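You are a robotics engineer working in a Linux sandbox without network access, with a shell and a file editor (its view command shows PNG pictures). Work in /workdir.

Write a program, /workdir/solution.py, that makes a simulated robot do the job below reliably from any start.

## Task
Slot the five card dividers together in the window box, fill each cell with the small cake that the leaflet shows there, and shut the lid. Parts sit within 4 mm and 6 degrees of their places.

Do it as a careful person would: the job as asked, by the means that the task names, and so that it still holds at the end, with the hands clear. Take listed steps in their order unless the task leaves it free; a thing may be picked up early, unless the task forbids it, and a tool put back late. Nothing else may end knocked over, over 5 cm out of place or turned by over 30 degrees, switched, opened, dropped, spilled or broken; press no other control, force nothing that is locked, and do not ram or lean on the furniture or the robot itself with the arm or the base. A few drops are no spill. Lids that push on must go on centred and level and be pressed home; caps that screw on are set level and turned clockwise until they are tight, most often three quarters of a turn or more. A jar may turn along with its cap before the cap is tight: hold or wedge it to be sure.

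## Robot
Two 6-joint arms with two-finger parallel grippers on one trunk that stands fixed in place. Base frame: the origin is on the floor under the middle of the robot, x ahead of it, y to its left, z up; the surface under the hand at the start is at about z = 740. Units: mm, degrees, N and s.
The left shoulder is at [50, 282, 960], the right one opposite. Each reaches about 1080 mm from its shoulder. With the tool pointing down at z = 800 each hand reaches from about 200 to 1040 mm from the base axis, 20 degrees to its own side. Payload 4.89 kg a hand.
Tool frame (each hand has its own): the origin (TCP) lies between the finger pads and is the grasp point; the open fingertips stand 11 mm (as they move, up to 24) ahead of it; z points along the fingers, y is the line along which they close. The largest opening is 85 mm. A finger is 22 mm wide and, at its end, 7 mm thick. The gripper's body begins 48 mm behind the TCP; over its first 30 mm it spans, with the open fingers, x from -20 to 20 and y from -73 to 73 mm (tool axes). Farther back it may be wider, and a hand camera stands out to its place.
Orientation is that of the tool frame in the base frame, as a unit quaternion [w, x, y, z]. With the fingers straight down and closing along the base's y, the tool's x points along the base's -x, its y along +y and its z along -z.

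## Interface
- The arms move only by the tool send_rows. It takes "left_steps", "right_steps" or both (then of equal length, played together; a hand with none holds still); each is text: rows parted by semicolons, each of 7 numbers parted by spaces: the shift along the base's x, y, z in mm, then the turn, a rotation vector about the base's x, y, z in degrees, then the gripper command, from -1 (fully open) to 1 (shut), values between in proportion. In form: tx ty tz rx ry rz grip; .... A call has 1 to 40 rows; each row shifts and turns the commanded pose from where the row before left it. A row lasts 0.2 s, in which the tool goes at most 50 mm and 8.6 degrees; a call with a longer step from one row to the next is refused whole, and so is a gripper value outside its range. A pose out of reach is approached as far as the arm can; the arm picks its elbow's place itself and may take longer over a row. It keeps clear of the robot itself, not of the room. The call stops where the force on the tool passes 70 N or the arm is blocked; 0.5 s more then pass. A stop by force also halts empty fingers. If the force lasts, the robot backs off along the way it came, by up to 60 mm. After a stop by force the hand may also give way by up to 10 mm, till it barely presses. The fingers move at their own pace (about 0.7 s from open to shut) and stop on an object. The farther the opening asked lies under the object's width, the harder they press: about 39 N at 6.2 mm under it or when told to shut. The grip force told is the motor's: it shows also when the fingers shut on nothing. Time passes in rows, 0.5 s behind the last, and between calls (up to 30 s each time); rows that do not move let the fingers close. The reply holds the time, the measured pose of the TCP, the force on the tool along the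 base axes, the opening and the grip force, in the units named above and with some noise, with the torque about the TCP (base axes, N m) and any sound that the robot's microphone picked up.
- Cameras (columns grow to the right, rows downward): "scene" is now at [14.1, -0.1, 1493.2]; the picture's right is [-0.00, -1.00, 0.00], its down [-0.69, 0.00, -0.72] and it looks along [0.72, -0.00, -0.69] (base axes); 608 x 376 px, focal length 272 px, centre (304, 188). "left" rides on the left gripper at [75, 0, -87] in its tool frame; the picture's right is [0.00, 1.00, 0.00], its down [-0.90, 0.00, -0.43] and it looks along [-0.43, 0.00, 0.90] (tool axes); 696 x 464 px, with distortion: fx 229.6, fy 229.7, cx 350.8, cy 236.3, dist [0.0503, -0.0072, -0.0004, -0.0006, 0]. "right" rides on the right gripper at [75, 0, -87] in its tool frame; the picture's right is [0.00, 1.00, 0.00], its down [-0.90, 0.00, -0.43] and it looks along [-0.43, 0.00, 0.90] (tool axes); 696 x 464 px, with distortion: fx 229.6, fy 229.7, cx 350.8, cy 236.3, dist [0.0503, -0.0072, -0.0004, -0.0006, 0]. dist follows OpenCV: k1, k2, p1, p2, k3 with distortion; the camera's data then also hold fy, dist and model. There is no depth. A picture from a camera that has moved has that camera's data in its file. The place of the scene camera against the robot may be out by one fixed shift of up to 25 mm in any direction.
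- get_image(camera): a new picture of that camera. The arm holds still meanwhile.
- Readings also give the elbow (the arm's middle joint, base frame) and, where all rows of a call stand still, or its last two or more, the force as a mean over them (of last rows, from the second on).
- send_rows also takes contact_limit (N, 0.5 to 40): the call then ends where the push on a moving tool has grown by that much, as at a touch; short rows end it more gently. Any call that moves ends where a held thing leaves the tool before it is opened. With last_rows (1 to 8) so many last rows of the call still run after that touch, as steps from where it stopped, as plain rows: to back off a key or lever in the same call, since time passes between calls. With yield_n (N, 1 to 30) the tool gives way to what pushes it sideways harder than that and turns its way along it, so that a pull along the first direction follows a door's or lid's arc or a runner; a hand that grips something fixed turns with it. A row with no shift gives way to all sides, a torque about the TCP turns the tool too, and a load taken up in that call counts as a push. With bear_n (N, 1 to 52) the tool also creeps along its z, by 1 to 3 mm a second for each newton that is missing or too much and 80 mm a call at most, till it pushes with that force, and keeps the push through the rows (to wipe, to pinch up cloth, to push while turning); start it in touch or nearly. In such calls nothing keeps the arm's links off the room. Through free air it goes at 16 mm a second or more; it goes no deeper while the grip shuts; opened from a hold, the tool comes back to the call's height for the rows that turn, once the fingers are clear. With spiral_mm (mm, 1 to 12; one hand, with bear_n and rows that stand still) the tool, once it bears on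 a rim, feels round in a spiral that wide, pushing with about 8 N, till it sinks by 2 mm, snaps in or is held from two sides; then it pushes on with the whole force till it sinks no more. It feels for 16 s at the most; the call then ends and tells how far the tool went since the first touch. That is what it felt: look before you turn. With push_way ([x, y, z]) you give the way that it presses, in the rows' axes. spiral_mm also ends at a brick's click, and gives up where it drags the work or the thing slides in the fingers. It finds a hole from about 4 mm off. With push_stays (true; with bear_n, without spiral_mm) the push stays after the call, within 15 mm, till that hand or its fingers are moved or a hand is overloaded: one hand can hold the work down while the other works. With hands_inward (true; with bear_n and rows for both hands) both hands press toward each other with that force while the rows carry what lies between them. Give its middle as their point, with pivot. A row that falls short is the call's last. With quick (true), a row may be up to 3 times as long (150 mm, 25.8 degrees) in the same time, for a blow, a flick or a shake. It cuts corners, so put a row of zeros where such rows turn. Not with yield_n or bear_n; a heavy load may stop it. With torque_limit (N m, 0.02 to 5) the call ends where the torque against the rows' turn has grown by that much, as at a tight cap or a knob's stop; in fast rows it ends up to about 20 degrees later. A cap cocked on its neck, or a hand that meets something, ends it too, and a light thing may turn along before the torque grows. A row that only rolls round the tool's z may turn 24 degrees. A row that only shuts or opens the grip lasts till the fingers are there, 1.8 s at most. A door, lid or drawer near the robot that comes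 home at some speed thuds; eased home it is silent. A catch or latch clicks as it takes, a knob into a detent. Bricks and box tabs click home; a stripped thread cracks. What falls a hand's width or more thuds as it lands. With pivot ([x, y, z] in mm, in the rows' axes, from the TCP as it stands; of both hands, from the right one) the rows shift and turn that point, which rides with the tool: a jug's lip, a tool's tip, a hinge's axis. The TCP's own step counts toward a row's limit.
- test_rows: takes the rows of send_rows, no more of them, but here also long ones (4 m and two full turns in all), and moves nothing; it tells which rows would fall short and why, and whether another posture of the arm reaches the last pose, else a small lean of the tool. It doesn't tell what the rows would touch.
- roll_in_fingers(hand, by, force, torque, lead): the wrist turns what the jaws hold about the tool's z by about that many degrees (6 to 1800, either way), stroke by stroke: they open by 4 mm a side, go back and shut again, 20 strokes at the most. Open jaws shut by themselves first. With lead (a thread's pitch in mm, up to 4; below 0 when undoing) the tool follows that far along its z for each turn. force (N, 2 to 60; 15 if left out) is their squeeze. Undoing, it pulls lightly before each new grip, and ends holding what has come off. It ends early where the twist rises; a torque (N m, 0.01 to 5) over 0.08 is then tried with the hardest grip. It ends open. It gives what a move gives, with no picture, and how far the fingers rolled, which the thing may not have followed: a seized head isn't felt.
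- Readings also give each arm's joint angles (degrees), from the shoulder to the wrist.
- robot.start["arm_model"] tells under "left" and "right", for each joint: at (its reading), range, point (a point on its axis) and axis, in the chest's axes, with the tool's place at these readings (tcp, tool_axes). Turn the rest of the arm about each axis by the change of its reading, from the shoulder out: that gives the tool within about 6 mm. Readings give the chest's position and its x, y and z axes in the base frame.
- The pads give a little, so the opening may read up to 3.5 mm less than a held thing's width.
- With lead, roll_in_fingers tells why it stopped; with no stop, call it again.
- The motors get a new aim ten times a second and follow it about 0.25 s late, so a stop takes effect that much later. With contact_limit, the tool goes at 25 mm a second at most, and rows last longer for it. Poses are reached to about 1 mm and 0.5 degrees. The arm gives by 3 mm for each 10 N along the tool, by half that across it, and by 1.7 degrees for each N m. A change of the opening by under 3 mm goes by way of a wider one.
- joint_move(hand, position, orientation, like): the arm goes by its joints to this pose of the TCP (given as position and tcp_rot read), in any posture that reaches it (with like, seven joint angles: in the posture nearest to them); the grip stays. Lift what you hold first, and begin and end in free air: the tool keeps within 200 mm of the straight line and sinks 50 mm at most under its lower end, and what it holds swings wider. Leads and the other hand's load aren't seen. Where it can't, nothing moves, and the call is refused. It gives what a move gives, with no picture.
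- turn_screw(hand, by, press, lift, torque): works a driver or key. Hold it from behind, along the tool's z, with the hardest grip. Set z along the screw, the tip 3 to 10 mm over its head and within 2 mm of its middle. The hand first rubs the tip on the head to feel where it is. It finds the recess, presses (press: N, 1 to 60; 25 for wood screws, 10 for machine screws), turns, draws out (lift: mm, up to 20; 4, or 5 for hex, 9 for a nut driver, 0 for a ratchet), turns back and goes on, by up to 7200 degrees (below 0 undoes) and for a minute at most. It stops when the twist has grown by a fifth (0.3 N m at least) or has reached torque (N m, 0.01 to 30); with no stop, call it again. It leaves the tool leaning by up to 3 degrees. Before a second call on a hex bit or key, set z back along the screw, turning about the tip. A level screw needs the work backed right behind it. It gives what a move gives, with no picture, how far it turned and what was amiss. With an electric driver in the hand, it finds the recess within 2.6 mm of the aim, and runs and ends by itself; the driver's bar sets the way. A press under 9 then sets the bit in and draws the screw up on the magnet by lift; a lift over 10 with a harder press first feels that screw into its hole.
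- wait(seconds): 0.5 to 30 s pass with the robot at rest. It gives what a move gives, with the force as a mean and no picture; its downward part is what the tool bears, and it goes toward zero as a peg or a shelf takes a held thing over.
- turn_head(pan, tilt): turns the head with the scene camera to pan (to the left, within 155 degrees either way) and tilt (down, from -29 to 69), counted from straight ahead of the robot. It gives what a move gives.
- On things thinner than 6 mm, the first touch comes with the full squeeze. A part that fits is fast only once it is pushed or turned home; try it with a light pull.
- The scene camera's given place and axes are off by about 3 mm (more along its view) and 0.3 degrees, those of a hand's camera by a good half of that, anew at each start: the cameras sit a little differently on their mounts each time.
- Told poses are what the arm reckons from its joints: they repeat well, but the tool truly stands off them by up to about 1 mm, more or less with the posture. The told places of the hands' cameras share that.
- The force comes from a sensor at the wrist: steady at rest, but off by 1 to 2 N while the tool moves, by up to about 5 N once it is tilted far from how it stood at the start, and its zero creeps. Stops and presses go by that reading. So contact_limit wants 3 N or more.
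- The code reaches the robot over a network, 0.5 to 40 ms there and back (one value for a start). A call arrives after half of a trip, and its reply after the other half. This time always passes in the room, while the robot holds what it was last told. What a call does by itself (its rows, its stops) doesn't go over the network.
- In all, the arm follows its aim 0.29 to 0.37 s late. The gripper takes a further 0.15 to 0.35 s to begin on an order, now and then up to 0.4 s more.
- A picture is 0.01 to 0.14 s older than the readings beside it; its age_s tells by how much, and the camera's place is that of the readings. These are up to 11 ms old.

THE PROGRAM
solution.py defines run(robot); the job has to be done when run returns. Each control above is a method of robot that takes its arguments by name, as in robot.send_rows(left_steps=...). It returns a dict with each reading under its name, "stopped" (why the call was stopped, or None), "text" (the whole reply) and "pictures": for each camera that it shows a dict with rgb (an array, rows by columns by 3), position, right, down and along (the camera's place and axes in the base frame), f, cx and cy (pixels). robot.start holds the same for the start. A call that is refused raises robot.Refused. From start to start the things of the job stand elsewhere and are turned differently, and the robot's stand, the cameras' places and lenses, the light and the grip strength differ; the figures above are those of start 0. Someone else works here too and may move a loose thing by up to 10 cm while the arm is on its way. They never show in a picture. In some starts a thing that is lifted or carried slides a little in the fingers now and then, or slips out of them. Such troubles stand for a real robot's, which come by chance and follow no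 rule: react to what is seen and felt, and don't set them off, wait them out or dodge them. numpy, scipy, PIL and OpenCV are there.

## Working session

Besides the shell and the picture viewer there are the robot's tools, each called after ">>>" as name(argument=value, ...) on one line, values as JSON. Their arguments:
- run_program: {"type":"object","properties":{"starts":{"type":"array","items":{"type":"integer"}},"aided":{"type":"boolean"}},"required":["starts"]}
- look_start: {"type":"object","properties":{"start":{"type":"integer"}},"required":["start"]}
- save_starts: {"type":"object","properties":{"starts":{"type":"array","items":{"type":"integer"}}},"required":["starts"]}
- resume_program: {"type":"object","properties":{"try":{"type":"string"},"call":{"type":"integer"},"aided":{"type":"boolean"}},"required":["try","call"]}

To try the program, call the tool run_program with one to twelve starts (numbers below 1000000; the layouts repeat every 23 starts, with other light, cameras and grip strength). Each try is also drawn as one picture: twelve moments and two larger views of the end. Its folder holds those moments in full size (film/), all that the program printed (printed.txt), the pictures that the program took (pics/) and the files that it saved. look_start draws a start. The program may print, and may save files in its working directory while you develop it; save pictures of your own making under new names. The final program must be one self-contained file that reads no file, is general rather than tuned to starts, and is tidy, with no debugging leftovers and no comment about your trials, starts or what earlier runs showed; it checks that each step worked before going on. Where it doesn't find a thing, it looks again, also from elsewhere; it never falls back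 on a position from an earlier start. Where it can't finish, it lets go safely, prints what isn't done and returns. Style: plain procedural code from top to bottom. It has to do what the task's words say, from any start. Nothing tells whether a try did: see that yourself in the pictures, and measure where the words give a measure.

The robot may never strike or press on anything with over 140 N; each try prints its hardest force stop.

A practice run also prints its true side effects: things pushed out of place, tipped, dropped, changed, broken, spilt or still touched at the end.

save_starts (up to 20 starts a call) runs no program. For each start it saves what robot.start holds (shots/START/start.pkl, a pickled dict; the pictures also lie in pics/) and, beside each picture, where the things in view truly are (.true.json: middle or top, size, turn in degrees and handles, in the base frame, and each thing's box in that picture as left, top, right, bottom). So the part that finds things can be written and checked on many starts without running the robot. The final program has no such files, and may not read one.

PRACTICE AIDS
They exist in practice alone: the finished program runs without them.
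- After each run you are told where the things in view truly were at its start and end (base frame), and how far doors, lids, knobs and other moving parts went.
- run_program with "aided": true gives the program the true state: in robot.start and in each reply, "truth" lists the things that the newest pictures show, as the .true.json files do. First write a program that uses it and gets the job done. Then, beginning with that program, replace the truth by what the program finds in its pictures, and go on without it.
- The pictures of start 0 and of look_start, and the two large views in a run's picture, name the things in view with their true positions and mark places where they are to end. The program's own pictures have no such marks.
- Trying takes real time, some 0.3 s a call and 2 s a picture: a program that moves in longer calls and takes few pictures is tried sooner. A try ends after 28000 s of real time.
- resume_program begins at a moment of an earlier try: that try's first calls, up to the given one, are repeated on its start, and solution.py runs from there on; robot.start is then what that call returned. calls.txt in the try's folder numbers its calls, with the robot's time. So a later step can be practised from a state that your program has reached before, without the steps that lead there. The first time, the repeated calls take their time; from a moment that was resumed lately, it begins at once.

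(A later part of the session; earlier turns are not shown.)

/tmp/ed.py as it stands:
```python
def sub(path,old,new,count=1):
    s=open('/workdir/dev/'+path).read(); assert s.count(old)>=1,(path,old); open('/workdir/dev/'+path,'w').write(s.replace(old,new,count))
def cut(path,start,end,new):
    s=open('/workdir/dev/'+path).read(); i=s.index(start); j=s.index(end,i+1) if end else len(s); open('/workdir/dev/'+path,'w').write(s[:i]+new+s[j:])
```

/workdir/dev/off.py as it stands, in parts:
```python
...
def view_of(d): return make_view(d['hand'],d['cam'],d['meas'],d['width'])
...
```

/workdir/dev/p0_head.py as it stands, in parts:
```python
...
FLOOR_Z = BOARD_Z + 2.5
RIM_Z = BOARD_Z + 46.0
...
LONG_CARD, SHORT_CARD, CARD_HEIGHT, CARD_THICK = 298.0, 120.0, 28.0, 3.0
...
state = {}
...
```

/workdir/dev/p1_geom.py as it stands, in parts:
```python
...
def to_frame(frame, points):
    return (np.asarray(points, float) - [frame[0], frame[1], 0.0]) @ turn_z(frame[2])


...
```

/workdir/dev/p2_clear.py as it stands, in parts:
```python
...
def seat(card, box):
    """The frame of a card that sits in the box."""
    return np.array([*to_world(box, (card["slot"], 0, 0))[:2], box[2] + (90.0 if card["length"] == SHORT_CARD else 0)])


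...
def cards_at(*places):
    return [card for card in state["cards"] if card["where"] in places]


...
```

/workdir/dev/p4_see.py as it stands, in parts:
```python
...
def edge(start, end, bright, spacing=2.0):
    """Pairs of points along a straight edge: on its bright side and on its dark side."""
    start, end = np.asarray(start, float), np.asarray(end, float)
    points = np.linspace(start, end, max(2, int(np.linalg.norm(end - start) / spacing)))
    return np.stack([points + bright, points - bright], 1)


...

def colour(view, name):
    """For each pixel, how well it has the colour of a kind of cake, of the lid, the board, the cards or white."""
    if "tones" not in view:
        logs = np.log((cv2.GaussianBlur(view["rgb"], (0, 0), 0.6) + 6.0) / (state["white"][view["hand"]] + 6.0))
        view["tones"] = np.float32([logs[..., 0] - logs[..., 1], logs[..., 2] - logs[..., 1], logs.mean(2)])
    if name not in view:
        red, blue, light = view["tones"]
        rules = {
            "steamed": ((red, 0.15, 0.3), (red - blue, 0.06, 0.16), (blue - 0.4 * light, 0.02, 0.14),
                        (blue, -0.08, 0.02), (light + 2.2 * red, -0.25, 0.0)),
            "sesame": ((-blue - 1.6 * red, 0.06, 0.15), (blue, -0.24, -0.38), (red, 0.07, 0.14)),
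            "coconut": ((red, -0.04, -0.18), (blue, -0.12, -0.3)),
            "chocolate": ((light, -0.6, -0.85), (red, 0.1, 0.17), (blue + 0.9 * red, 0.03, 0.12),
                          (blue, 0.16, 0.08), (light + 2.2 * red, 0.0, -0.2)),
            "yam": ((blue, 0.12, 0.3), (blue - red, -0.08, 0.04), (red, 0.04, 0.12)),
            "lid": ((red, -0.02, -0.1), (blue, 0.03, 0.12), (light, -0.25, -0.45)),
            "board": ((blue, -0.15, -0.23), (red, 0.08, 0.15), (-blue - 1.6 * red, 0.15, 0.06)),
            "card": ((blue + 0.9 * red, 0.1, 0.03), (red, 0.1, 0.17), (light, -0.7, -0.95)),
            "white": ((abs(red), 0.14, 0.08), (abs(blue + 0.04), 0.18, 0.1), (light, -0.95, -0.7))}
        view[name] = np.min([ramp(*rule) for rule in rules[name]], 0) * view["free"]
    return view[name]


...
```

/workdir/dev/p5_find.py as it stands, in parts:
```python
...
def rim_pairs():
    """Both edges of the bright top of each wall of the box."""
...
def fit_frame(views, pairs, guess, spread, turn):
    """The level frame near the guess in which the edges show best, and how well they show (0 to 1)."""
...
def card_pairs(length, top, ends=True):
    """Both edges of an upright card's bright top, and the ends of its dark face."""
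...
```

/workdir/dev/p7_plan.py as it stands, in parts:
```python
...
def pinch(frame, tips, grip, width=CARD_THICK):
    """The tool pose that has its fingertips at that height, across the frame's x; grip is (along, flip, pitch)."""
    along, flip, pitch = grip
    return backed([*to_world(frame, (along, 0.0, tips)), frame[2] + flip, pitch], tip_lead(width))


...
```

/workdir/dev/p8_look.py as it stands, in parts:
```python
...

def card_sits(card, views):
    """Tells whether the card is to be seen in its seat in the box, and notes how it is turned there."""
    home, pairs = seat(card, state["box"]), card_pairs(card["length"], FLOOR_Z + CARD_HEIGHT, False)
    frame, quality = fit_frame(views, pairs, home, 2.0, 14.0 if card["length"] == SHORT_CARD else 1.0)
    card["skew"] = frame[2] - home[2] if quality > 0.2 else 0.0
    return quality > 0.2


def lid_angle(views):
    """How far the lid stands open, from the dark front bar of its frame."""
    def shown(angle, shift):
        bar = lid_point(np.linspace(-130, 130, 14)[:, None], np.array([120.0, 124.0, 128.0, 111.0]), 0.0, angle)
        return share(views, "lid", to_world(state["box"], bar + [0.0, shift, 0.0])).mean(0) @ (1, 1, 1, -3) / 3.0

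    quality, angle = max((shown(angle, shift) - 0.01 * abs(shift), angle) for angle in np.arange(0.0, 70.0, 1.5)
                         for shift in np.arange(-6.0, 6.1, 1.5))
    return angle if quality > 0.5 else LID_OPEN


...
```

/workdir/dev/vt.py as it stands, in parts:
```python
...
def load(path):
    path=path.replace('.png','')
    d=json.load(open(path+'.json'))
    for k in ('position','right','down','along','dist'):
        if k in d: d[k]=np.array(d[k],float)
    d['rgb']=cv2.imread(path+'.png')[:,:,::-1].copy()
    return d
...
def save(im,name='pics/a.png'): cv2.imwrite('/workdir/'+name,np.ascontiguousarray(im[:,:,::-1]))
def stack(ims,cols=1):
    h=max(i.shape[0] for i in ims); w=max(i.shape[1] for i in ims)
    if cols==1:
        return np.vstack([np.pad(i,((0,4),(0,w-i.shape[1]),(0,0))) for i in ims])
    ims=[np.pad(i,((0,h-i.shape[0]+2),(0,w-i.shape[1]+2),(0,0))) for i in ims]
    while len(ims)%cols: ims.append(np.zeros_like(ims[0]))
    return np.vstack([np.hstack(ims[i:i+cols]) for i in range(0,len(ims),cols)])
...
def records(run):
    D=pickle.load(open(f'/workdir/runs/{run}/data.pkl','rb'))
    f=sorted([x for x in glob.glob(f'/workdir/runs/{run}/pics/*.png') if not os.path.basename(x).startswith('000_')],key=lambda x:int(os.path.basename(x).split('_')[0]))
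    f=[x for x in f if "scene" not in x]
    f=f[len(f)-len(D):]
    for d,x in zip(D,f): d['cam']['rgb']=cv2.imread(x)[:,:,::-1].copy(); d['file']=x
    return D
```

```bash
cd /workdir; for d in runs/027_* runs/029_* runs/030_*; do echo "$d $(grep -m1 -A9 'lower_card <card 0' $d/log.txt | grep -E 'fit_frame|INHAND long' | sed -E 's/.*INHAND long divider (\[[^]]*\]).*/H\1/; s/.*moved (\[[^]]*\]) q([0-9.]+).*TRUE\(windo (\[[^]]*\]) (yaw-?[0-9]+).*TRUE\(long +(\[[^]]*\]) (yaw-?[0-9]+).*/m\1 B\4 L\6/' | tr '\n' ' ' | tr -s ' ' | cut -c1-210)"; done; diff <(sed -n '/^def card_path/,/^def plan_way/p' runs/029_start131/solution.py | head -14) <(sed -n '/^def card_path/,/^def plan_way/p' runs/030_start157/solution.py| head -14); sed -n '/^def lower_card/,/^def set_card/p' runs/029_start131/solution.py
```

```text
runs/027_start112 H[-1.4 0.3 -0.6] m[ 0.6 0. -0.2] Byaw-109 Lyaw55 H[-1.1 -0.2 -0.6] m[0.3 0.2 0.2] Byaw-109 Lyaw71 m[-0.7 -1.9 0.2] Byaw-109 Lyaw71 57 90 fit_frame 1 [ 709. -298.5 -0. ] moved [-3.2 -0.5 -0.1] q0.48 TRUE(short [
runs/027_start115 H[ 1.3 0.4 -0.6] m[1.4 0.5 0.1] Byaw114 Lyaw-81 H[1.4 0.2 0.1] m[ 0.1 -0.8 0.2] Byaw114 Lyaw-65 m[ 1.6 -0.1 0.1] Byaw115 Lyaw-65 109 161 fit_frame 1 [ 697.1 -146.1 -0.1] moved [-1.3 -0.8 -0. ] q0.43 TRUE(short 
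runs/027_start116 H[ 1.7 -0.2 0.2] m[-0.7 -0.6 -0.1] Byaw1 Lyaw-15 H[ 2.2 0.6 -0.2] m[ 0.4 -0.1 0.4] Byaw1 Lyaw1 m[ 0.6 -0. 0.1] Byaw1 Lyaw1 83 129 fit_frame 1 [713. -98.2 -0.1] moved [-1.3 -0.2 -0.1] q0.45 TRUE(short [713. -98.
runs/027_start117 H[ 0.2 -0.3 -0.2] m[-0.9 0.1 -0.2] Byaw-166 Lyaw-2 H[ 0.2 -0.5 -0.2] m[ 0. -0.6 0. ] Byaw-166 Lyaw14 m[-0.1 0.6 0.1] Byaw-166 Lyaw14 57 92 fit_frame 1 [ 702.3 -242.9 -0.6] moved [-1.9 -0.4 -0.4] q0.46 TRUE(shor
runs/027_start121 H[0.2 0.2 0.2] m[0.6 0.2 0.2] Byaw136 Lyaw-60 H[0. 0.4 0.3] m[-0.5 -0.3 0.1] Byaw136 Lyaw-44 m[ 0.2 0.7 -0. ] Byaw136 Lyaw-44 109 167 fit_frame 1 [ 709.8 -298.5 0.2] moved [-2.8 -0.8 0.3] q0.47 TRUE(short [ 713
runs/027_start122 H[ 0.8 -0. 0.1] m[-0.8 -0. -0.1] Byaw-66 Lyaw-82 H[0.6 0.4 0.2] m[-0.3 0.5 0.2] Byaw-66 Lyaw-66 m[-0.9 -0.4 0.2] Byaw-66 Lyaw-66 161 230 fit_frame 1 [ 759.7 -148.4 -0. ] moved [-3.3 0.4 -0. ] q0.45 TRUE(short [
runs/027_start125 
runs/027_start129 H[-0.1 0. -0.6] m[-0.1 0.3 0.1] Byaw178 Lyaw-17 H[-0.6 0. -0.2] m[ 0.3 -0.2 -0.1] Byaw178 Lyaw-2 m[0.3 0.1 0.1] Byaw178 Lyaw-2 82 124 fit_frame 1 [ 710.3 -198.5 0.1] moved [-2.8 0.4 -0.1] q0.49 TRUE(short [ 713
runs/029_start125 H[ 0.7 -0.4 0.7] m[-0.9 -0.8 0.1] Byaw-70 Lyaw-86 H[ 0.4 -0.1 -0.2] m[ 0.5 -0.5 0.1] Byaw-70 Lyaw-69 m[-1.5 -0.8 0.4] Byaw-69 Lyaw-69 107 202 fit_frame 1 [ 708.5 -292.5 0.7] moved [-3.5 1. -0.2] q0.42 TRUE(shor
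runs/029_start130 H[ 0.1 -0.3 0.3] m[1. 1.8 0.1] Byaw147 Lyaw-49 H[-0.7 -0.7 -0.1] m[ 0. -0.4 -0. ] Byaw147 Lyaw-33 m[ 1.7 -0.6 -0.1] Byaw147 Lyaw-33 71 146 fit_frame 1 [ 711.1 -197.9 0.1] moved [-1.7 1.3 0.1] q0.50 TRUE(short [
runs/029_start131 H[ 0.1 0.1 -0.8] m[ 1.6 1.1 -0.1] Byaw-71 Lyaw-86 H[-0. 0.1 -0. ] m[-0.6 1.8 -0.1] Byaw-71 Lyaw-71 m[ 1. 0.3 -0.2] Byaw-71 Lyaw-71 82 156 fit_frame 1 [ 710.6 -248.1 -0. ] moved [-3. 0. 0.1] q0.36 TRUE(short [ 7
runs/029_start132 H[-0.1 0.1 -0.6] m[-0.1 -0.9 -0. ] Byaw106 Lyaw-89 H[-0.3 0.4 -0.6] m[ 0.5 -0.4 0.2] Byaw106 Lyaw-73 m[0.6 0.1 0.2] Byaw106 Lyaw-73 69 154 fit_frame 1 [ 711.7 -297.2 0. ] moved [-1.5 -0.2 -0.2] q0.44 TRUE(short
runs/029_start133 
runs/029_start134 H[ 0.3 0. -0. ] m[-0.8 0.6 -0.4] Byaw-3 Lyaw-19 H[0.2 0.4 0.2] m[0.2 0. 0.3] Byaw-3 Lyaw-3 m[-0.1 -0.3 -0.1] Byaw-3 Lyaw-3 72 163 fit_frame 1 [ 709.2 -148.3 -0. ] moved [-3.2 -0. 0. ] q0.44 TRUE(short [ 713. -1
runs/029_start135 H[-0.2 -0.6 0.2] m[-3.3 -0.8 -0. ] Byaw-140 Lyaw-124 H[ 0.7 -0.2 0.8] m[ 0.5 0.6 -0.2] Byaw-140 Lyaw-140 m[-1. 1.3 0.4] Byaw-140 Lyaw-140 
runs/029_start136 H[1.2 0.2 0.1] 135 286 fit_frame 1 [ 757.7 -101.6 34.9] moved [-0.3 0.5 1.1] q0.05 TRUE(long [ 757. -102. 828.] yaw18 t0) 167 353 fit_frame 4 [790.5 -50. 37.4] moved [-3.5 -1. -0.1] q0.46 
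runs/029_start137 H[ 0.3 1.6 -0.2] m[-0.1 0. -0.1] Byaw-110 Lyaw54 H[-0.1 0.7 -0.1] m[0.7 0.7 0.4] Byaw-110 Lyaw70 m[-1.7 -1.5 0.1] Byaw-110 Lyaw71 207 417 fit_frame 1 [ 710.3 -298.9 0.1] moved [-3.1 0.3 0.1] q0.44 TRUE(short [ 
runs/029_start138 H[-0.2 0.4 0.1] m[ 0.7 -0.7 -0.3] Byaw115 Lyaw-81 H[-0.6 0.3 0.1] m[0.6 1. 0.8] Byaw115 Lyaw-66 m[0.5 0.7 0.2] Byaw115 Lyaw-64 143 326 fit_frame 1 [ 697.8 -145.9 0. ] moved [-0.7 1.1 -0. ] q0.48 TRUE(short [ 69
runs/029_start139 H[-0. 0.4 -0.3] m[-0.7 1.7 -0.3] Byaw-9 Lyaw-25 H[-0.6 -0.2 -0.6] m[ 1.3 -0.5 0.2] Byaw-9 Lyaw-9 m[ 0.3 0.2 -0.2] Byaw-9 Lyaw-9 108 241 fit_frame 1 [709.6 -98.1 -0.1] moved [-3.7 0.2 0. ] q0.38 TRUE(short [713.
runs/029_start140 H[-0.5 -0.8 -1. ] m[-1.9 0.9 0. ] Byaw-106 Lyaw58 H[-0.2 -0.2 -0.3] m[-0.1 -0.1 -0.2] Byaw-106 Lyaw74 m[-1.3 0.2 0.3] Byaw-106 Lyaw74 73 155 fit_frame 1 [ 701.7 -243.1 -0.4] moved [-2.2 0.4 -0. ] q0.38 TRUE(sho
runs/030_start141 H[-0.1 0.6 -0.2] m[ 0.5 -0.1 -0.3] Byaw-113 Lyaw52 m[-3.3 -0.6 1.5] Byaw-112 Lyaw67 m[-3.7 -0.8 1.1] Byaw-110 Lyaw68 m[ 1.8 -1. -0.1] Byaw-110 Lyaw68 
runs/030_start142 H[ 0.7 -0.4 -0.4] m[ 0.5 0.3 -0.2] Byaw-159 Lyaw4 m[-0.5 0.2 2.5] Byaw-157 Lyaw20 m[0. 2.1 2.8] Byaw-154 Lyaw23 
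runs/030_start147 H[ 0.2 0.1 -1.1] m[ 0.7 -0.5 0. ] Byaw-112 Lyaw52 m[ 1.9 -0.6 1.3] Byaw-111 Lyaw68 m[ 2.9 -1.9 1.3] Byaw-110 Lyaw69 m[ 2. -0.8 1. ] Byaw-110 Lyaw69 
runs/030_start149 H[1.3 0.1 2.6] m[-0.3 -0.6 -0.1] Byaw-174 Lyaw-9 m[-1.2 0. 2.6] Byaw-171 Lyaw6 m[ 0.1 -0.6 2.9] Byaw-168 Lyaw9 m[0.3 0.4 1.5] Byaw-168 Lyaw9 
runs/030_start151 H[ 0.4 0.1 -0. ] m[0.6 0.2 0.1] Byaw-21 Lyaw-38 m[-0.6 -0. 2.1] Byaw-19 Lyaw-22 m[-1.3 0.3 2.9] Byaw-16 Lyaw-19 m[1.1 0. 1.7] Byaw-16 Lyaw-19 
runs/030_start157 H[ 0.5 -0.2 -0.2] m[-0.7 0.3 -0. ] Byaw-4 Lyaw-20 m[-0.1 -0.2 2.3] Byaw-2 Lyaw-4 m[0. 3.1 1.4] Byaw0 Lyaw-2 m[-1.5 -1.8 -0.5] Byaw0 Lyaw-2 
1c1
< def card_path(card, frame, grip, twist):
---
> def card_path(card, box, grip, turn, twist):
3,6c3,7
<     tips = CARD_HEIGHT - CARD_GRIP_DEPTH
<     askew = frame + [0.0, 0.0, twist * (26.0 if card["length"] == SHORT_CARD else 16.0)]
<     return [pinch(askew, RIM_Z + 16 + tips, grip), pinch(askew, RIM_Z - 7 + tips, grip),
<             pinch(frame, RIM_Z - 7 + tips, grip), pinch(frame, FLOOR_Z + tips, grip)]
---
>     tips, frame = CARD_HEIGHT - CARD_GRIP_DEPTH, seat(card, box) + [0.0, 0.0, turn]
>     angle, depth = (26.0, 7.0) if card["length"] == SHORT_CARD else (16.0, 18.0)
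>     askew = frame + [0.0, 0.0, twist * angle]
>     return [pinch(askew, RIM_Z + 18 + tips, grip), pinch(askew, RIM_Z - depth + tips, grip),
>             pinch(frame, RIM_Z - depth + tips, grip), pinch(frame, FLOOR_Z + tips, grip)]
9,14c10
< def plan_card(card, box, skip=()):
<     """The hand, its grip, the card's half turns on the way and the side it goes in askew to; None if there is none."""
<     around = obstacles((card, *skip), box)
<     inside = obstacles(("box", card, *skip), box) + wall_blocks(box)
<     alongs = (-20.0, 20.0) if card["length"] == SHORT_CARD else (0.0,)
<     for lean in (0.0, 8.0, 16.0, 24.0, 30.0):
---
> def plan_way_in(card, hand, grips, box, skip=()):
def lower_card(card, hand, grip, turn, twist):
    """Brings the held card askew under the rim, turns it straight and feels it down into its slots."""
    def path():
        return card_path(card, seat(card, state["box"]) + [0.0, 0.0, turn], grip, twist)

    travel(hand, path()[0])
    follow_box([look(hand)])
    over, under, straight, _ = path()
    glide(hand, [over])
    if feel(hand, under, 4.0, 2.5):
        raise Trouble("the divider meets the box's rim")
    glide(hand, [straight], 5.0, 2.0)
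    follow_box([look(hand)])
    along = heading(straight[3])
    home = path()[3]
    home[:3] -= along * ((home[:3] - straight[:3]) @ along)
    for offset in (0.0, 1.2, -1.2, 2.4, -2.4):
        goal = home + np.append(offset * heading(home[3] + 90.0), (0.0, 0.0))
        glide(hand, [[*goal[:2], straight[2], *goal[3:]]], 6.0)
        feel(hand, raised(goal, -2.0), 5.0, 1.5)
        if state["pose"][hand][2] < home[2] + 8.0:
            card["where"] = "box"
            release(hand, CARD_OPENING)
            glide(hand, [raised(goal, 55.0)], 12.0)
            return
    raise Trouble("the divider does not find its slots")


def set_card(card):
```

```bash
cd /workdir; cat > /tmp/slips.py <<'E'
import glob,re,sys
for d in sorted(glob.glob('runs/0[2-9][0-9]_*')):
    if int(d.split('/')[1][:3])<int(sys.argv[1]): continue
    try: L=open(d+'/log.txt').read().split('\n')
    except: continue
    last='';lifts=0;ev=[]
    for i,l in enumerate(L):
        m=re.search(r'(take_cake|put_cake|lower_cake|take_card|lower_card|drag_box) (<\w+)?',l)
        if m and '=' not in l[:20]:
            last=m.group(0); lifts+=m.group(1) in('take_cake','take_card')
        if 'left the tool' in l and ' rows ' in l:
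            m=re.search(r'rows \w+ (\[[^]]*\]).* w ([\d.]+) g ([\d.]+).*row (\d+)',l)
            if any('PRINT' in x for x in L[i+1:i+3]): ev.append('   #%d %s at %s w%s row%s'%(lifts,last,m.group(1),m.group(2),m.group(4)))
        if 'PRINT' in l and ('slid' in l or 'slipped' in l): ev.append('   #%d %s %s'%(lifts,last,l[l.index('PRINT'):][:60]))
    print(d[5:],'lifts',lifts); 
    if ev: print('\n'.join(ev))
E
python3 /tmp/slips.py 23
```

```text
023_start24 lifts 7
023_start78 lifts 17
   #1 take_cake <yam at [744.2 -77.8 830.4] w40.5 row3
   #16 lower_cake <coconut PRINT the cake has slid in the fingers
024_start24 lifts 0
025_start55 lifts 0
026_start100 lifts 20
   #9 lower_cake <steamed PRINT the cake has slid in the fingers
   #19 lower_cake <yam PRINT the cake has slid in the fingers
026_start107 lifts 27
   #14 lower_cake <sesame at [809.  -89.8 968.8] w40.0 row19
   #23 lower_cake <yam at [ 794.1 -341.7 1008.1] w43.5 row10
026_start112 lifts 8
026_start97 lifts 20
027_start112 lifts 20
027_start115 lifts 21
   #12 lower_cake <sesame PRINT the cake has slid in the fingers
027_start116 lifts 15
   #9 take_cake <steamed at [787.  288.6 833.9] w40.0 row3
   #14 lower_cake <coconut at [743.   85.6 890.2] w42.8 row35
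027_start117 lifts 16
027_start121 lifts 27
   #21 lower_cake <coconut at [ 592.2 -146.5  889.9] w40.1 row7
   #22 lower_cake <coconut at [ 598.1 -137.4  821.8] w40.1 row1
027_start122 lifts 22
027_start125 lifts 0
027_start129 lifts 21
028_start112 lifts 0
029_start125 lifts 22
   #19 lower_cake <yam at [ 819.7 -149.2  891.1] w39.5 row14
   #20 lower_cake <yam PRINT the cake has slid in the fingers
029_start130 lifts 21
029_start131 lifts 20
   #2 take_card <card at [ 694.  -248.9  811.2] w0.0 row2
   #10 lower_cake <steamed at [700.5  20.1 891.9] w39.6 row6
   #19 lower_cake <yam PRINT the cake has slid in the fingers
029_start132 lifts 21
029_start133 lifts 0
029_start134 lifts 16
029_start135 lifts 7
029_start136 lifts 10
   #10 lower_cake <steamed at [674.9 185.  834.3] w39.4 row1
029_start137 lifts 19
029_start138 lifts 17
   #17 lower_cake <coconut at [727.  179.2 814.7] w39.5 row9
029_start139 lifts 18
   #7 put_cake <None at [ 751.1 -338.1  859.9] w40.0 row16
   #14 lower_cake <coconut at [ 788.8 -208.1  889.8] w39.7 row8
   #17 lower_cake <coconut at [741.8  60.4 890.4] w42.5 row33
029_start140 lifts 7
   #7 lower_cake <steamed at [840.7 134.1 889.2] w42.4 row21
030_start141 lifts 15
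030_start142 lifts 18
   #16 lower_cake <sesame at [802.8 -45.7 829.7] w40.0 row4
030_start147 lifts 11
   #10 take_cake <steamed at [897.  130.6 858.1] w39.2 row11
030_start149 lifts 9
030_start151 lifts 19
   #18 lower_cake <sesame at [716.6  93.8 829.6] w39.6 row4
   #19 lower_cake <sesame at [716.5  94.1 825.6] w40.0 row4
030_start157 lifts 17
```

```bash
cd /workdir; grep -n -E "INHAND.*divider|PRINT|lower_card|take_card|rows.*w 2\.|VERDICT" runs/029_start138/log.txt | cut -c1-150 | sed -n '1,75p'; echo; cat runs/0[23]*/log.txt | grep -E "INHAND (long|short)" | sed -E 's/.*INHAND (\w+) divider \[ *([^]]*)\] tilt ([0-9]+).*/\1 \2 \3/' | awk '{if ($2*$2+$3*$3+$4*$4>6.5 || $5>1) print}' | tr '\n' ';'
```

```text
43: 114   254  take_card <card 0 [ 773.4 -108.8    0.1] rack> right [ 0.  0. -0.]
46: 126   270  lower_card <card 0 [ 773.4 -108.     0.1] hand> right [ 0.  0. -0.] -180.00 -1.00
47: 129   278   INHAND long divider [-0.2  0.4  0.1] tilt 0
49: 131   282   rows right [697.7 169.1 829.8] F [ 0.5 -0.1 -0.1] w 2.5 g 34.7 
50: 134   287   INHAND long divider [-0.6  0.3  0.1] tilt 0
52: 136   294   rows right [699.3 169.2 793.5] F [1.  0.6 0.9] w 2.5 g 34.8 STOP stopped in row 26 (right hand): the force on the tool changed by as m
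54: 140   301  take_card <card -90 [ 698.5 -146.9    0.1] rack> right [20.  0. -0.]
57: 151   338  lower_card <card -90 [ 698.5 -145.9    0.1] hand> right [20.  0. -0.] -180.00 -1.00
58: 154   344   INHAND short divider [0.2 0.2 0.4] tilt 0
60: 156   349   rows right [756.9  87.6 830. ] F [ 0.5  0.7 -0.7] w 2.5 g 35.2 
61: 159   357   INHAND short divider [ 0.  -0.2  0.7] tilt 0
63: 161   366   rows right [755.5  96.9 794.1] F [ 0.5  0.1 -0.1] w 2.5 g 34.7 STOP stopped in row 26 (right hand): the force on the tool changed by a
65: 165   370  take_card <card -30 [ 698.5 -184.9    0.1] rack> right [20.  0. -0.]
68: 176   386  lower_card <card -30 [ 698.5 -183.7    0.1] hand> right [20.  0. -0.] -180.00 -1.00
69: 179   394   INHAND short divider [-0.2  0.  -0.1] tilt 1
71: 181   398   rows right [731.6 141.1 830. ] F [ 1.  -0.1  0. ] w 2.5 g 34.6 
72: 184   403   INHAND short divider [-0.2 -0.5  0. ] tilt 1
74: 186   417   rows right [729.9 149.9 793.3] F [0.4 0.6 0.9] w 2.5 g 34.6 STOP stopped in row 26 (right hand): the force on the tool changed by as m
76: 190   424  take_card <card 30 [ 698.6 -222.9    0.1] rack> right [20.  0. -0.]
79: 201   441  lower_card <card 30 [ 698.6 -222.2    0.1] hand> right [20.  0. -0.] -180.00 -1.00
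80: 204   450   INHAND short divider [-0.2 -0.4  0. ] tilt 0
82: 206   454   rows right [706.3 195.3 829.7] F [0.5 0.6 0.3] w 2.5 g 34.9 
83: 209   460   INHAND short divider [ 0.  -0.1 -0.3] tilt 0
85: 211   470   rows right [704.1 204.4 794. ] F [0.7 0.6 1.6] w 2.5 g 35.3 STOP stopped in row 26 (right hand): the force on the tool changed by as m
87: 215   477  take_card <card 90 [ 698.6 -260.9    0.1] rack> right [-20.   0.  -8.]
90: 226   491  lower_card <card 90 [ 698.6 -259.8    0.1] hand> right [-20.   0.  -8.] 0.00 -1.00
91: 230   512   INHAND short divider [-0.9  0.1 12.1] tilt 0
93: 232   515   rows right [678.1 248.1 829.7] F [-0.2  0.9 -0.7] w 2.5 g 35.1 
94: 235   519   INHAND short divider [-0.4  0.2 12.1] tilt 0
96: 237   525   rows right [676.3 255.9 805.3] F [-0.2  1.4  0.7] w 2.5 g 35.1 STOP stopped in row 20 (right hand): the force on the tool changed by a
97: 239   531   rows right [676.5 254.6 805.3] F [-0.6  0.8  0.2] w 2.5 g 35.2 STOP stopped in row 21 (right hand): the force on the tool changed by a
98: 241   537   rows right [675.7 256.7 805.3] F [0.7 0.9 0.3] w 2.5 g 35.2 STOP stopped in row 21 (right hand): the force on the tool changed by as m
99: 243   559   rows right [677.8 252.9 818.7] F [-0.4  0.5  0.6] w 2.5 g 34.6 STOP stopped in row 11 (right hand): the force on the tool changed by a
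100: 245   591   rows right [675.2 258.3 818.6] F [0.  1.2 0.9] w 2.5 g 35.0 STOP stopped in row 12 (right hand): the force on the tool changed by as 
101: 245   591  PRINT Trouble:
102: 245   591  PRINT the divider does not find its slots
105: 250   616   rows right [ 682.4 -259.7  802.2] F [ 0.3 -0.8  2.8] w 2.5 g 35.1 STOP stopped in row 17 (right hand): the force on the tool changed 
119: 278   658  take_card <card 90 [ 698.6 -259.8    0.1] rack> right [-20.   0.  -8.]
122: 289   673  lower_card <card 90 [ 698.6 -259.7    0.1] hand> right [-20.   0.  -8.] 0.00 -1.00
123: 293   688   INHAND short divider [ 0.2  0.1 -0.1] tilt 0
125: 295   692   rows right [679.9 246.7 829.9] F [ 0.5  0.4 -0.5] w 2.5 g 35.0 
126: 298   697   INHAND short divider [ 0.3  0.5 -0. ] tilt 0
128: 300   704   rows right [677.8 254.6 793.5] F [0.3 1.2 0.1] w 2.5 g 35.4 STOP stopped in row 26 (right hand): the force on the tool changed by as 
193: 485   984  PRINT Trouble:
194: 485   984  PRINT a cake is not where it was
244: 587  1138  PRINT Trouble:
245: 587  1138  PRINT the cake does not go down into its cell
272: 659  1214  PRINT Trouble:
273: 659  1214  PRINT no coconut cake can be brought to its cell
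300: 726  1289  PRINT Trouble:
301: 726  1289  PRINT no coconut cake can be brought to its cell
328: 794  1362  PRINT Trouble:
329: 794  1362  PRINT no coconut cake can be brought to its cell
356: 860  1436  PRINT Trouble:
357: 860  1436  PRINT no coconut cake can be brought to its cell
360: 862  1439  PRINT Not done:
361: 862  1439  PRINT no coconut cake can be brought to its cell
362: 864  1442  VERDICT n=15 lo(-1.3,-0.5,0 y0 t0) sh(-0.8,-0.8,0 y0 t2) sh(-0.9,0.0,0 y0 t2) sh(-0.5,-0.5,0 y0 t2) sh(-1.9,-0.2,0 y0 t0) ste(0.2,-1.7

short -0.5  0.2  1.  2;short -0.2  0.1  0.9 2;short 0.9 -0.9  2.3 4;short 0.9 -0.4  2.1 5;short 1.4 0.3 1.8 2;short 1.7 0.1 1.1 2;long 1.3  0.1 -6.4 2;long 0.6  0.2 -6.  2;short -0.9  0.1 12.1 0;short -0.4  0.2 12.1 0;short -2.6  0.1 -0.3 0;short -0.3  0.4 -6.1 6;short -0.2  0.6 -6.4 6;short 0.5 -0.1  3.2 4;short 1.  -0.5  2.6 4;short 1.5 -0.1  3.2 5;short 1.3 0.4 2.9 5;short -1.3 -0.9 -6.7 5;short -1.  -0.  -6.6 5;long 1.3 0.1 2.6 0;short -0.7  0.1 -6.  7;short -0.2 -0.3 -6.8 7;short 2.6  0.2 -0.2 1;short 2.5 -0.3  1.6 2;short 3.  -0.4  1.9 2;short 3.9 -0.1 -0.1 0;short 3.8  0.3 -0.6 0;short 2.7  0.  -0.7 1;short 2.9  0.2 -0.8 0;
```

```bash
cd /workdir; cat > /tmp/e_sits.py <<'E'
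import sys; sys.path.insert(0,'/workdir/dev')
from off import *
import os
rows=[]
for run in sorted(os.listdir('/workdir/runs')):
    if run[:3] not in ('027','029','030'): continue
    try: D=vt.records(run)
    except Exception as e: continue
    out=[]
    for d in D:
        if 'lower_card' not in d['tag']: continue
        st=pickle.loads(d['state'])
        if st['held'][d['hand']] is not None: continue
        state.clear(); state.update(st)
        for c in state['cards']: c.setdefault('skew',0.0)
        v=view_of(d); box,q=fit_frame([v],rim_pairs(),state['box'],4,4/3); state['box']=box
        card=cards_at('box')[-1]
        home=seat(card,box); pairs=card_pairs(card['length'],FLOOR_Z+CARD_HEIGHT,False)
        short=card['length']==SHORT_CARD
        f,q=fit_frame([v],pairs,home,2.0 if short else 5.0,14.0 if short else 6.0)
        T=[t for t in d['truth'] if 'divider' in t['name'] and t['name'].startswith('short')==short]
        t=min(T,key=lambda t:np.linalg.norm(t['centre'][:2]-home[:2]))
        out.append('%.2f/%.1f/%.1f%s'%(q,to_frame(home,[*f[:2],0])[1],f[2]-home[2],'' if t['centre'][2]<772 else '^'))
    print(run[4:],' '.join(out))
E
python3 /tmp/e_sits.py
```

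```text
start112 
start115 
start116 
start117 
start121 
start122 
start125 
start129 
start125 
start130 
start131 
start132 
start133 
start134 
start135 
start136 
start137 
start138 
start139 
start140 
start141 0.16/3.1/-1.0 0.23/-0.9/-0.1^ 0.17/1.5/-1.0^ 0.16/-0.1/-2.5^ 0.28/0.6/0.2
start142 0.13/2.3/-4.2 0.16/0.1/5.5^ 0.29/-0.3/0.6 0.17/-0.6/-5.5^ 0.12/1.1/-5.8^
start147 0.08/5.3/2.4 0.28/-0.1/0.5 0.15/-0.1/-4.5^ 0.16/-1.9/-4.9^ 0.14/0.8/3.1^
start149 0.12/1.4/-3.8 0.17/-0.9/-5.2^
start151 0.08/-4.9/-0.4 0.16/-1.9/-2.2^ 0.25/-1.3/-0.1 0.19/0.3/4.6^ 0.28/0.7/2.6^
start157 0.09/3.7/-4.7 0.35/-0.6/-0.5 0.21/-0.5/1.5^ 0.21/0.0/1.6^ 0.15/2.4/5.4^
```

```bash
cd /workdir; sed -i "s/if 'lower_card' not in d\['tag'\]: continue/if not any(t in ('lower_card','take_card') for t in d['tag']): continue/" /tmp/e_sits.py; python3 - <<'E'
import pickle
D=pickle.load(open('/workdir/runs/029_start131/data.pkl','rb'))
for d in D[10:24]: print(d['n'],d['tag'],d['pose'].round(0))
E
```

```text
36 ['run', 'attempt', 'read_leaflet'] [ 951. -217.  961.   22.   45.]
39 ['run', 'attempt', 'read_leaflet'] [1032. -271. 1001.   45.   35.]
44 ['attempt', 'bring_box_near', 'drag_box'] [804. -20. 855. -90.   0.]
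53 ['attempt', 'bring_box_near', 'drag_box'] [774. -44. 855. -70.   0.]
57 ['attempt', 'set_card', 'take_card'] [ 789. -210.  851.   -0.    0.]
68 ['attempt', 'set_card', 'lower_card'] [833. -25. 853. -87.  -0.]
73 ['attempt', 'set_card', 'lower_card'] [835. -24. 830. -71.   0.]
79 ['run', 'attempt', 'set_card'] [835. -24. 848. -71.   0.]
82 ['attempt', 'set_card', 'take_card'] [ 694. -248.  851.   -0.    0.]
97 ['attempt', 'look_round', 'survey'] [ 740.  380. 1010.    0.   10.]
100 ['attempt', 'look_round', 'survey'] [ 890.  380. 1010.    0.   10.]
103 ['attempt', 'look_round', 'survey'] [ 880.  120. 1010.    0.   10.]
106 ['attempt', 'look_round', 'survey'] [ 740.  120. 1010.    0.   10.]
110 ['attempt', 'look_round', 'survey'] [ 740. -380. 1010.   -0.   10.]
```

```bash
cd /workdir; sed -i "s/if not any(t in ('lower_card','take_card') for t in d\['tag'\]): continue/if d['tag'][-1] not in ('lower_card','set_card'): continue/" /tmp/e_sits.py; python3 /tmp/e_sits.py | grep -v "^start[0-9]* $"
```

```text
start112 0.15/-0.0/0.0 0.33/-0.0/-0.0 0.30/-1.0/0.0 0.22/-0.9/0.3 0.31/1.1/0.8
start115 0.13/2.2/0.8 0.34/0.2/0.2 0.33/0.2/-0.0 0.34/-0.7/-0.2 0.27/-0.1/-0.3
start116 0.10/-3.8/1.5 0.24/-1.9/-1.0 0.22/-0.3/1.5 0.28/-0.1/1.2 0.30/-0.6/1.5
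start117 0.11/4.0/-1.5 0.32/-0.5/0.2 0.28/-0.4/0.7 0.28/-0.7/0.5 0.21/-1.0/0.8
start121 0.14/2.1/-0.8 0.34/0.6/-0.1 0.33/0.5/0.5 0.28/0.4/-0.3 0.27/1.1/0.0
start122 0.09/-1.7/0.6 0.27/-0.9/-0.3 0.25/-1.4/-0.2 0.29/0.1/0.4 0.25/-0.1/0.5
start129 0.14/1.7/-1.1 0.27/-0.0/0.1 0.29/1.1/-0.2 0.26/1.1/0.5 0.20/1.6/0.7
start125 0.12/-2.0/0.7 0.26/0.7/-0.1 0.25/0.3/0.1 0.29/0.2/-0.4 0.29/0.6/0.5
start130 0.14/3.4/1.7 0.40/0.8/0.4 0.41/0.6/0.0 0.38/0.4/-0.1 0.36/0.9/0.1
start131 0.11/-1.1/0.6 0.26/-0.2/0.1 0.33/-0.3/-0.3 0.27/-0.1/0.3 0.29/-0.2/-0.5
start132 0.10/4.8/1.9 0.40/-0.9/0.8 0.40/-0.5/0.3 0.44/-0.2/0.7 0.38/-0.2/-0.1
start134 0.11/-4.0/1.6 0.21/-0.1/-0.2 0.20/1.2/0.1 0.26/0.1/0.1 0.31/0.3/0.6
start135 0.14/-1.7/1.3 0.39/-0.5/0.1 0.39/-1.3/0.1 0.35/-0.8/0.1 0.31/-1.3/-0.7
start136 0.13/-4.2/1.5 0.34/0.2/0.3 0.32/1.3/0.5 0.39/0.5/-0.2 0.34/0.6/0.5
start137 0.18/-3.1/-1.3 0.34/-0.3/-0.2 0.34/0.0/0.0 0.35/0.6/0.5 0.39/0.1/0.4
start138 0.13/3.4/1.4 0.37/-0.3/-0.2 0.32/0.2/-0.3 0.37/-0.0/0.3 0.27/1.4/-0.0
start139 0.11/-3.3/1.6 0.12/-1.0/-0.1 0.14/-0.6/0.2 0.14/0.9/3.4 0.17/1.0/3.8
start140 0.09/-6.0/-2.4 0.28/0.9/0.7 0.23/0.3/-0.0 0.27/-0.0/-0.0 0.26/-0.6/0.2
start141 0.16/3.1/-1.0 0.23/-0.9/-0.1^ 0.17/1.5/-1.0^ 0.16/-0.1/-2.5^ 0.28/0.6/0.2
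start142 0.13/2.3/-4.2 0.16/0.1/5.5^ 0.29/-0.3/0.6 0.17/-0.6/-5.5^ 0.12/1.1/-5.8^
start147 0.08/5.3/2.4 0.28/-0.1/0.5 0.15/-0.1/-4.5^ 0.16/-1.9/-4.9^ 0.14/0.8/3.1^
start149 0.12/1.4/-3.8 0.17/-0.9/-5.2^
start151 0.08/-4.9/-0.4 0.16/-1.9/-2.2^ 0.25/-1.3/-0.1 0.19/0.3/4.6^ 0.28/0.7/2.6^
start157 0.09/3.7/-4.7 0.35/-0.6/-0.5 0.21/-0.5/1.5^ 0.21/0.0/1.6^ 0.15/2.4/5.4^
```

```bash
cd /workdir; cat > /tmp/v.py <<'E'
import sys; sys.path.insert(0,'/workdir/dev')
from off import *
ims=[]
for run,k in (('029_start131',0),('029_start139',0),('029_start139',4),('030_start157',0)):
    D=[d for d in vt.records(run) if d['tag'][-1] in ('lower_card','set_card') and pickle.loads(d['state'])['held'][d['hand']] is None]
    ims.append(D[k]['cam']['rgb'][:400])
save(stack(ims,2))
E
python3 /tmp/v.py
```

```text
(no output)
```

View /workdir/pics/a.png

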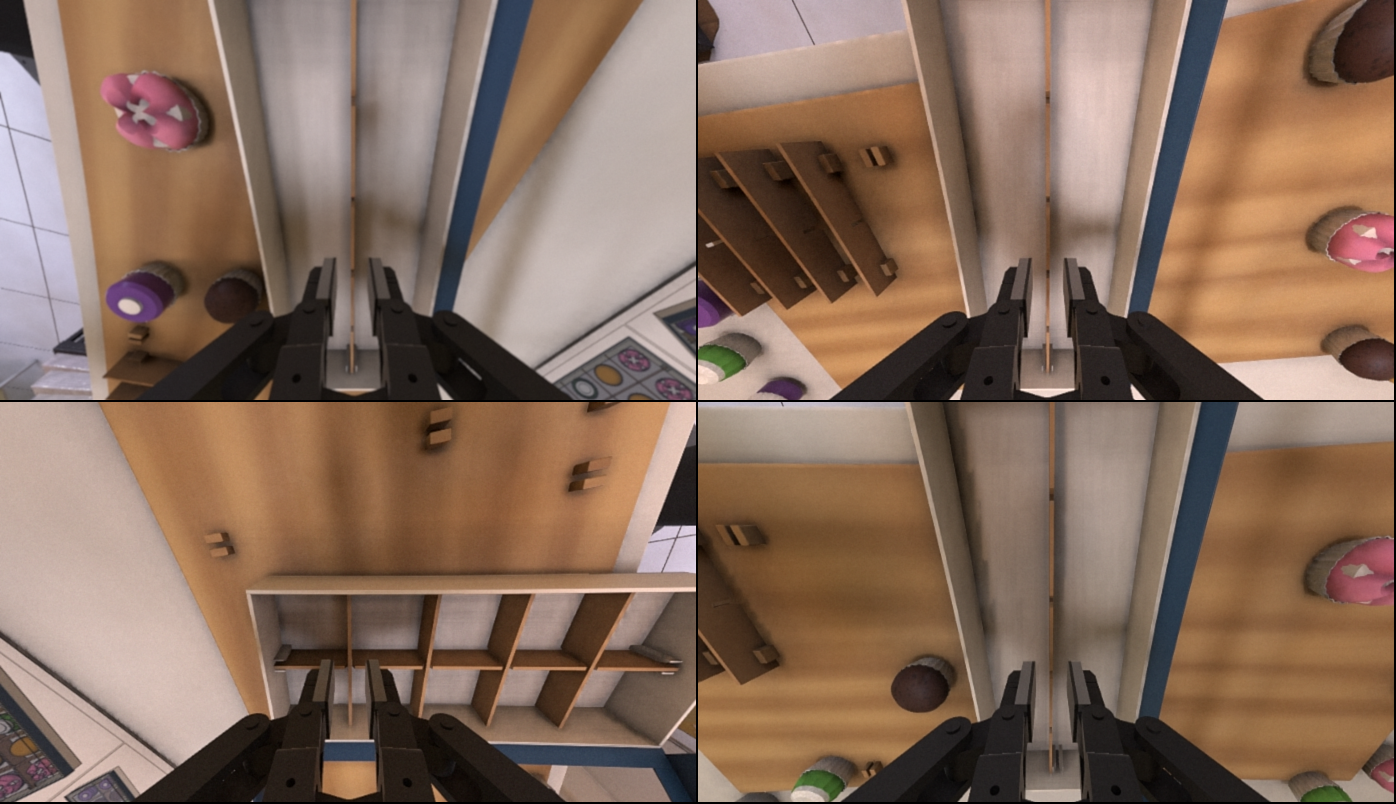

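```bash
cd /workdir; python3 - <<'E'
import sys; sys.path.insert(0,'/tmp')
from ed import *
sub('p7_plan.py','''    angle, depth = (26.0, 7.0) if card["length"] == SHORT_CARD else (16.0, 18.0)
    askew = frame + [0.0, 0.0, twist * angle]
    return [pinch(askew, RIM_Z + 18 + tips, grip), pinch(askew, RIM_Z - depth + tips, grip),
            pinch(frame, RIM_Z - depth + tips, grip), pinch(frame, FLOOR_Z + tips, grip)]''','''    askew = frame + [0.0, 0.0, twist * (26.0 if card["length"] == SHORT_CARD else 16.0)]
    return [pinch(askew, RIM_Z + 18 + tips, grip), pinch(askew, RIM_Z - 7 + tips, grip),
            pinch(frame, RIM_Z - 7 + tips, grip), pinch(frame, FLOOR_Z + tips, grip)]''')
sub('p4_see.py','''def colour(view, name):
    """For each pixel, how well it has the colour of a kind of cake, of the lid, the board, the cards or white."""
    if "tones" not in view:
        logs = np.log((cv2.GaussianBlur(view["rgb"], (0, 0), 0.6) + 6.0) / (state["white"][view["hand"]] + 6.0))
        view["tones"] = np.float32([logs[..., 0] - logs[..., 1], logs[..., 2] - logs[..., 1], logs.mean(2)])
    if name not in view:
        red, blue, light = view["tones"]
''','''def tones(view):
    """Red and blue against green, and light, for each pixel: as logarithms that are zero on the white table."""
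    if "tones" not in view:
        logs = np.log((cv2.GaussianBlur(view["rgb"], (0, 0), 0.6) + 6.0) / (state["white"][view["hand"]] + 6.0))
        view["tones"] = np.float32([logs[..., 0] - logs[..., 1], logs[..., 2] - logs[..., 1], logs.mean(2)])
    return view["tones"]


def colour(view, name):
    """For each pixel, how well it has the colour of a kind of cake, of the lid, the board, the cards or white."""
    if name not in view:
        red, blue, light = tones(view)
''')
cut('p8_look.py','def card_sits','def lid_angle','''def card_in_box(card, views):
    """The frame near its seat in which the brown card's top stands out against the white box, and how well."""
    home, top, end = seat(card, state["box"]), FLOOR_Z + CARD_HEIGHT, card["length"] / 2 - 8.0
    view = min(views, key=lambda view: abs(to_frame(home, view["place"])[1]))
    far = -np.copysign(CARD_THICK / 2, to_frame(home, view["place"])[1])
    red, blue, _ = tones(view)
    pairs = edge((-end, far, top), (end, far, top), (0, -0.8 * far, 0), end / 20)
    return fit_frame([dict(view, grey=red - blue)], pairs, home, 6.0, 14.0 if card["length"] == SHORT_CARD else 6.0)


''')
E
cat > /tmp/e_sits.py <<'E'
import sys; sys.path.insert(0,'/workdir/dev')
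from off import *
import os
for run in sorted(os.listdir('/workdir/runs')):
    if run[:3] not in ('027','029','030'): continue
    try: D=vt.records(run)
    except Exception as e: continue
    out=[]
    for d in D:
        if d['tag'][-1] not in ('lower_card','set_card'): continue
        st=pickle.loads(d['state'])
        if st['held'][d['hand']] is not None: continue
        state.clear(); state.update(st)
        for c in state['cards']: c.setdefault('skew',0.0)
        v=view_of(d); box,q=fit_frame([v],rim_pairs(),state['box'],4,4/3); state['box']=box
        card=cards_at('box')[-1]
        home=seat(card,box); short=card['length']==SHORT_CARD
        f,q=card_in_box(card,[v])
        T=[t for t in d['truth'] if 'divider' in t['name'] and t['name'].startswith('short')==short]
        t=min(T,key=lambda t:np.linalg.norm(t['centre'][:2]-home[:2]))
        out.append('%.2f/%.1f/%.1f%s'%(q,to_frame(home,[*f[:2],0])[1],f[2]-home[2],'' if t['centre'][2]<772 else '^'))
        if not short:
            q2=card_in_box(state['cards'][2],[v])[1]; out.append('(none %.2f)'%q2)
    if out: print(run[4:],' '.join(out))
E
python3 /tmp/e_sits.py
```

```text
start112 0.57/0.5/-0.3 (none 0.04) 0.46/-0.1/-0.6 0.51/0.6/-0.1 0.48/0.7/-0.6 0.52/0.1/-0.0
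start115 0.63/-0.4/-0.1 (none 0.02) 0.50/0.8/0.0 0.49/-1.0/-0.2 0.54/-2.2/-0.3 0.44/-0.1/0.1
start116 0.61/0.1/-0.2 (none -0.01) 0.53/-1.2/-0.6 0.55/-0.9/-0.1 0.55/-0.6/-0.5 0.55/-1.1/0.1
start117 0.55/-0.3/0.1 (none 0.02) 0.53/-0.3/-1.1 0.30/1.9/-0.4 0.42/-0.6/-0.8 0.41/-0.6/-0.7
start121 0.62/-0.5/0.2 (none 0.01) 0.54/1.9/-0.4 0.50/0.2/0.3 0.51/-0.2/-0.2 0.51/0.0/-0.1
start122 0.57/0.2/0.2 (none -0.04) 0.51/0.7/-1.1 0.48/-0.1/-1.0 0.43/0.6/0.1 0.50/0.8/-0.5
start129 0.64/-0.1/-0.1 (none 0.05) 0.42/0.1/-0.3 0.57/1.1/-0.2 0.54/0.9/0.3 0.52/1.3/0.4
start125 0.61/0.1/-0.2 (none 0.02) 0.49/0.5/0.1 0.46/-0.2/0.2 0.48/-0.6/-0.4 0.45/0.3/-0.1
start130 0.62/-0.1/-0.1 (none 0.01) 0.48/0.7/0.3 0.49/-0.0/0.5 0.54/-0.5/0.0 0.51/-0.4/0.3
start131 0.53/1.3/0.3 (none -0.06) 0.50/1.5/-0.9 0.51/1.1/-1.3 0.49/1.2/-0.6 0.48/0.9/-1.1
start132 0.55/-0.3/0.2 (none 0.07) 0.56/-2.1/0.5 0.52/-2.2/0.0 0.60/-1.9/0.5 0.57/-2.0/-0.2
start134 0.60/0.1/0.3 (none -0.00) 0.44/-1.5/0.8 0.40/-0.3/1.0 0.45/0.1/0.2 0.47/0.4/0.6
start135 0.61/-0.4/-0.1 (none 0.02) 0.44/-1.7/0.1 0.51/-2.3/-0.3 0.51/-2.0/0.4 0.52/-2.7/-0.7
start136 0.59/0.1/-0.3 (none 0.01) 0.56/-1.1/0.8 0.54/1.2/-0.8 0.52/-0.8/0.5 0.51/-1.4/0.1
start137 0.58/-0.1/0.5 (none 0.01) 0.45/1.5/-0.6 0.47/1.7/-0.3 0.50/2.1/-0.3 0.56/1.2/1.4
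start138 0.59/-0.3/0.4 (none 0.06) 0.55/-1.6/0.2 0.53/-1.2/-0.2 0.61/-1.5/0.5 0.52/-0.4/-0.1
start139 0.60/0.4/-0.2 (none -0.00) 0.39/-2.4/0.3 0.42/-0.9/0.5 0.43/-0.7/0.3 0.37/-2.3/1.1
start140 0.55/0.2/-0.1 (none 0.07) 0.45/0.9/-0.3 0.57/0.1/-0.2 0.51/-1.1/0.2 0.53/-1.4/0.1
start141 0.59/3.5/-0.8 (none 0.02) 0.43/-0.3/0.7^ 0.52/1.4/-0.3^ 0.52/1.1/-0.1^ 0.44/2.2/-0.6
start142 0.59/0.0/-2.9 (none 0.07) 0.53/-0.4/-0.0^ 0.40/1.6/0.4 0.47/0.2/0.0^ 0.50/2.3/-0.5^
start147 0.55/-2.9/-1.6 (none 0.07) 0.43/1.8/0.0 0.42/1.4/0.5^ 0.46/-0.5/-0.4^ 0.46/-0.4/-0.4^
start149 0.61/0.1/-2.9 (none 0.05) 0.45/-0.3/0.2^
start151 0.63/0.2/-2.9 (none 0.03) 0.52/0.0/-0.2^ 0.47/-0.9/-0.5 0.50/-1.2/0.2^ 0.52/-1.1/-0.7^
start157 0.59/-2.9/-1.2 (none 0.00) 0.52/-1.8/0.8 0.49/-2.0/0.6^ 0.47/-1.5/0.7^ 0.47/1.3/0.1^
```

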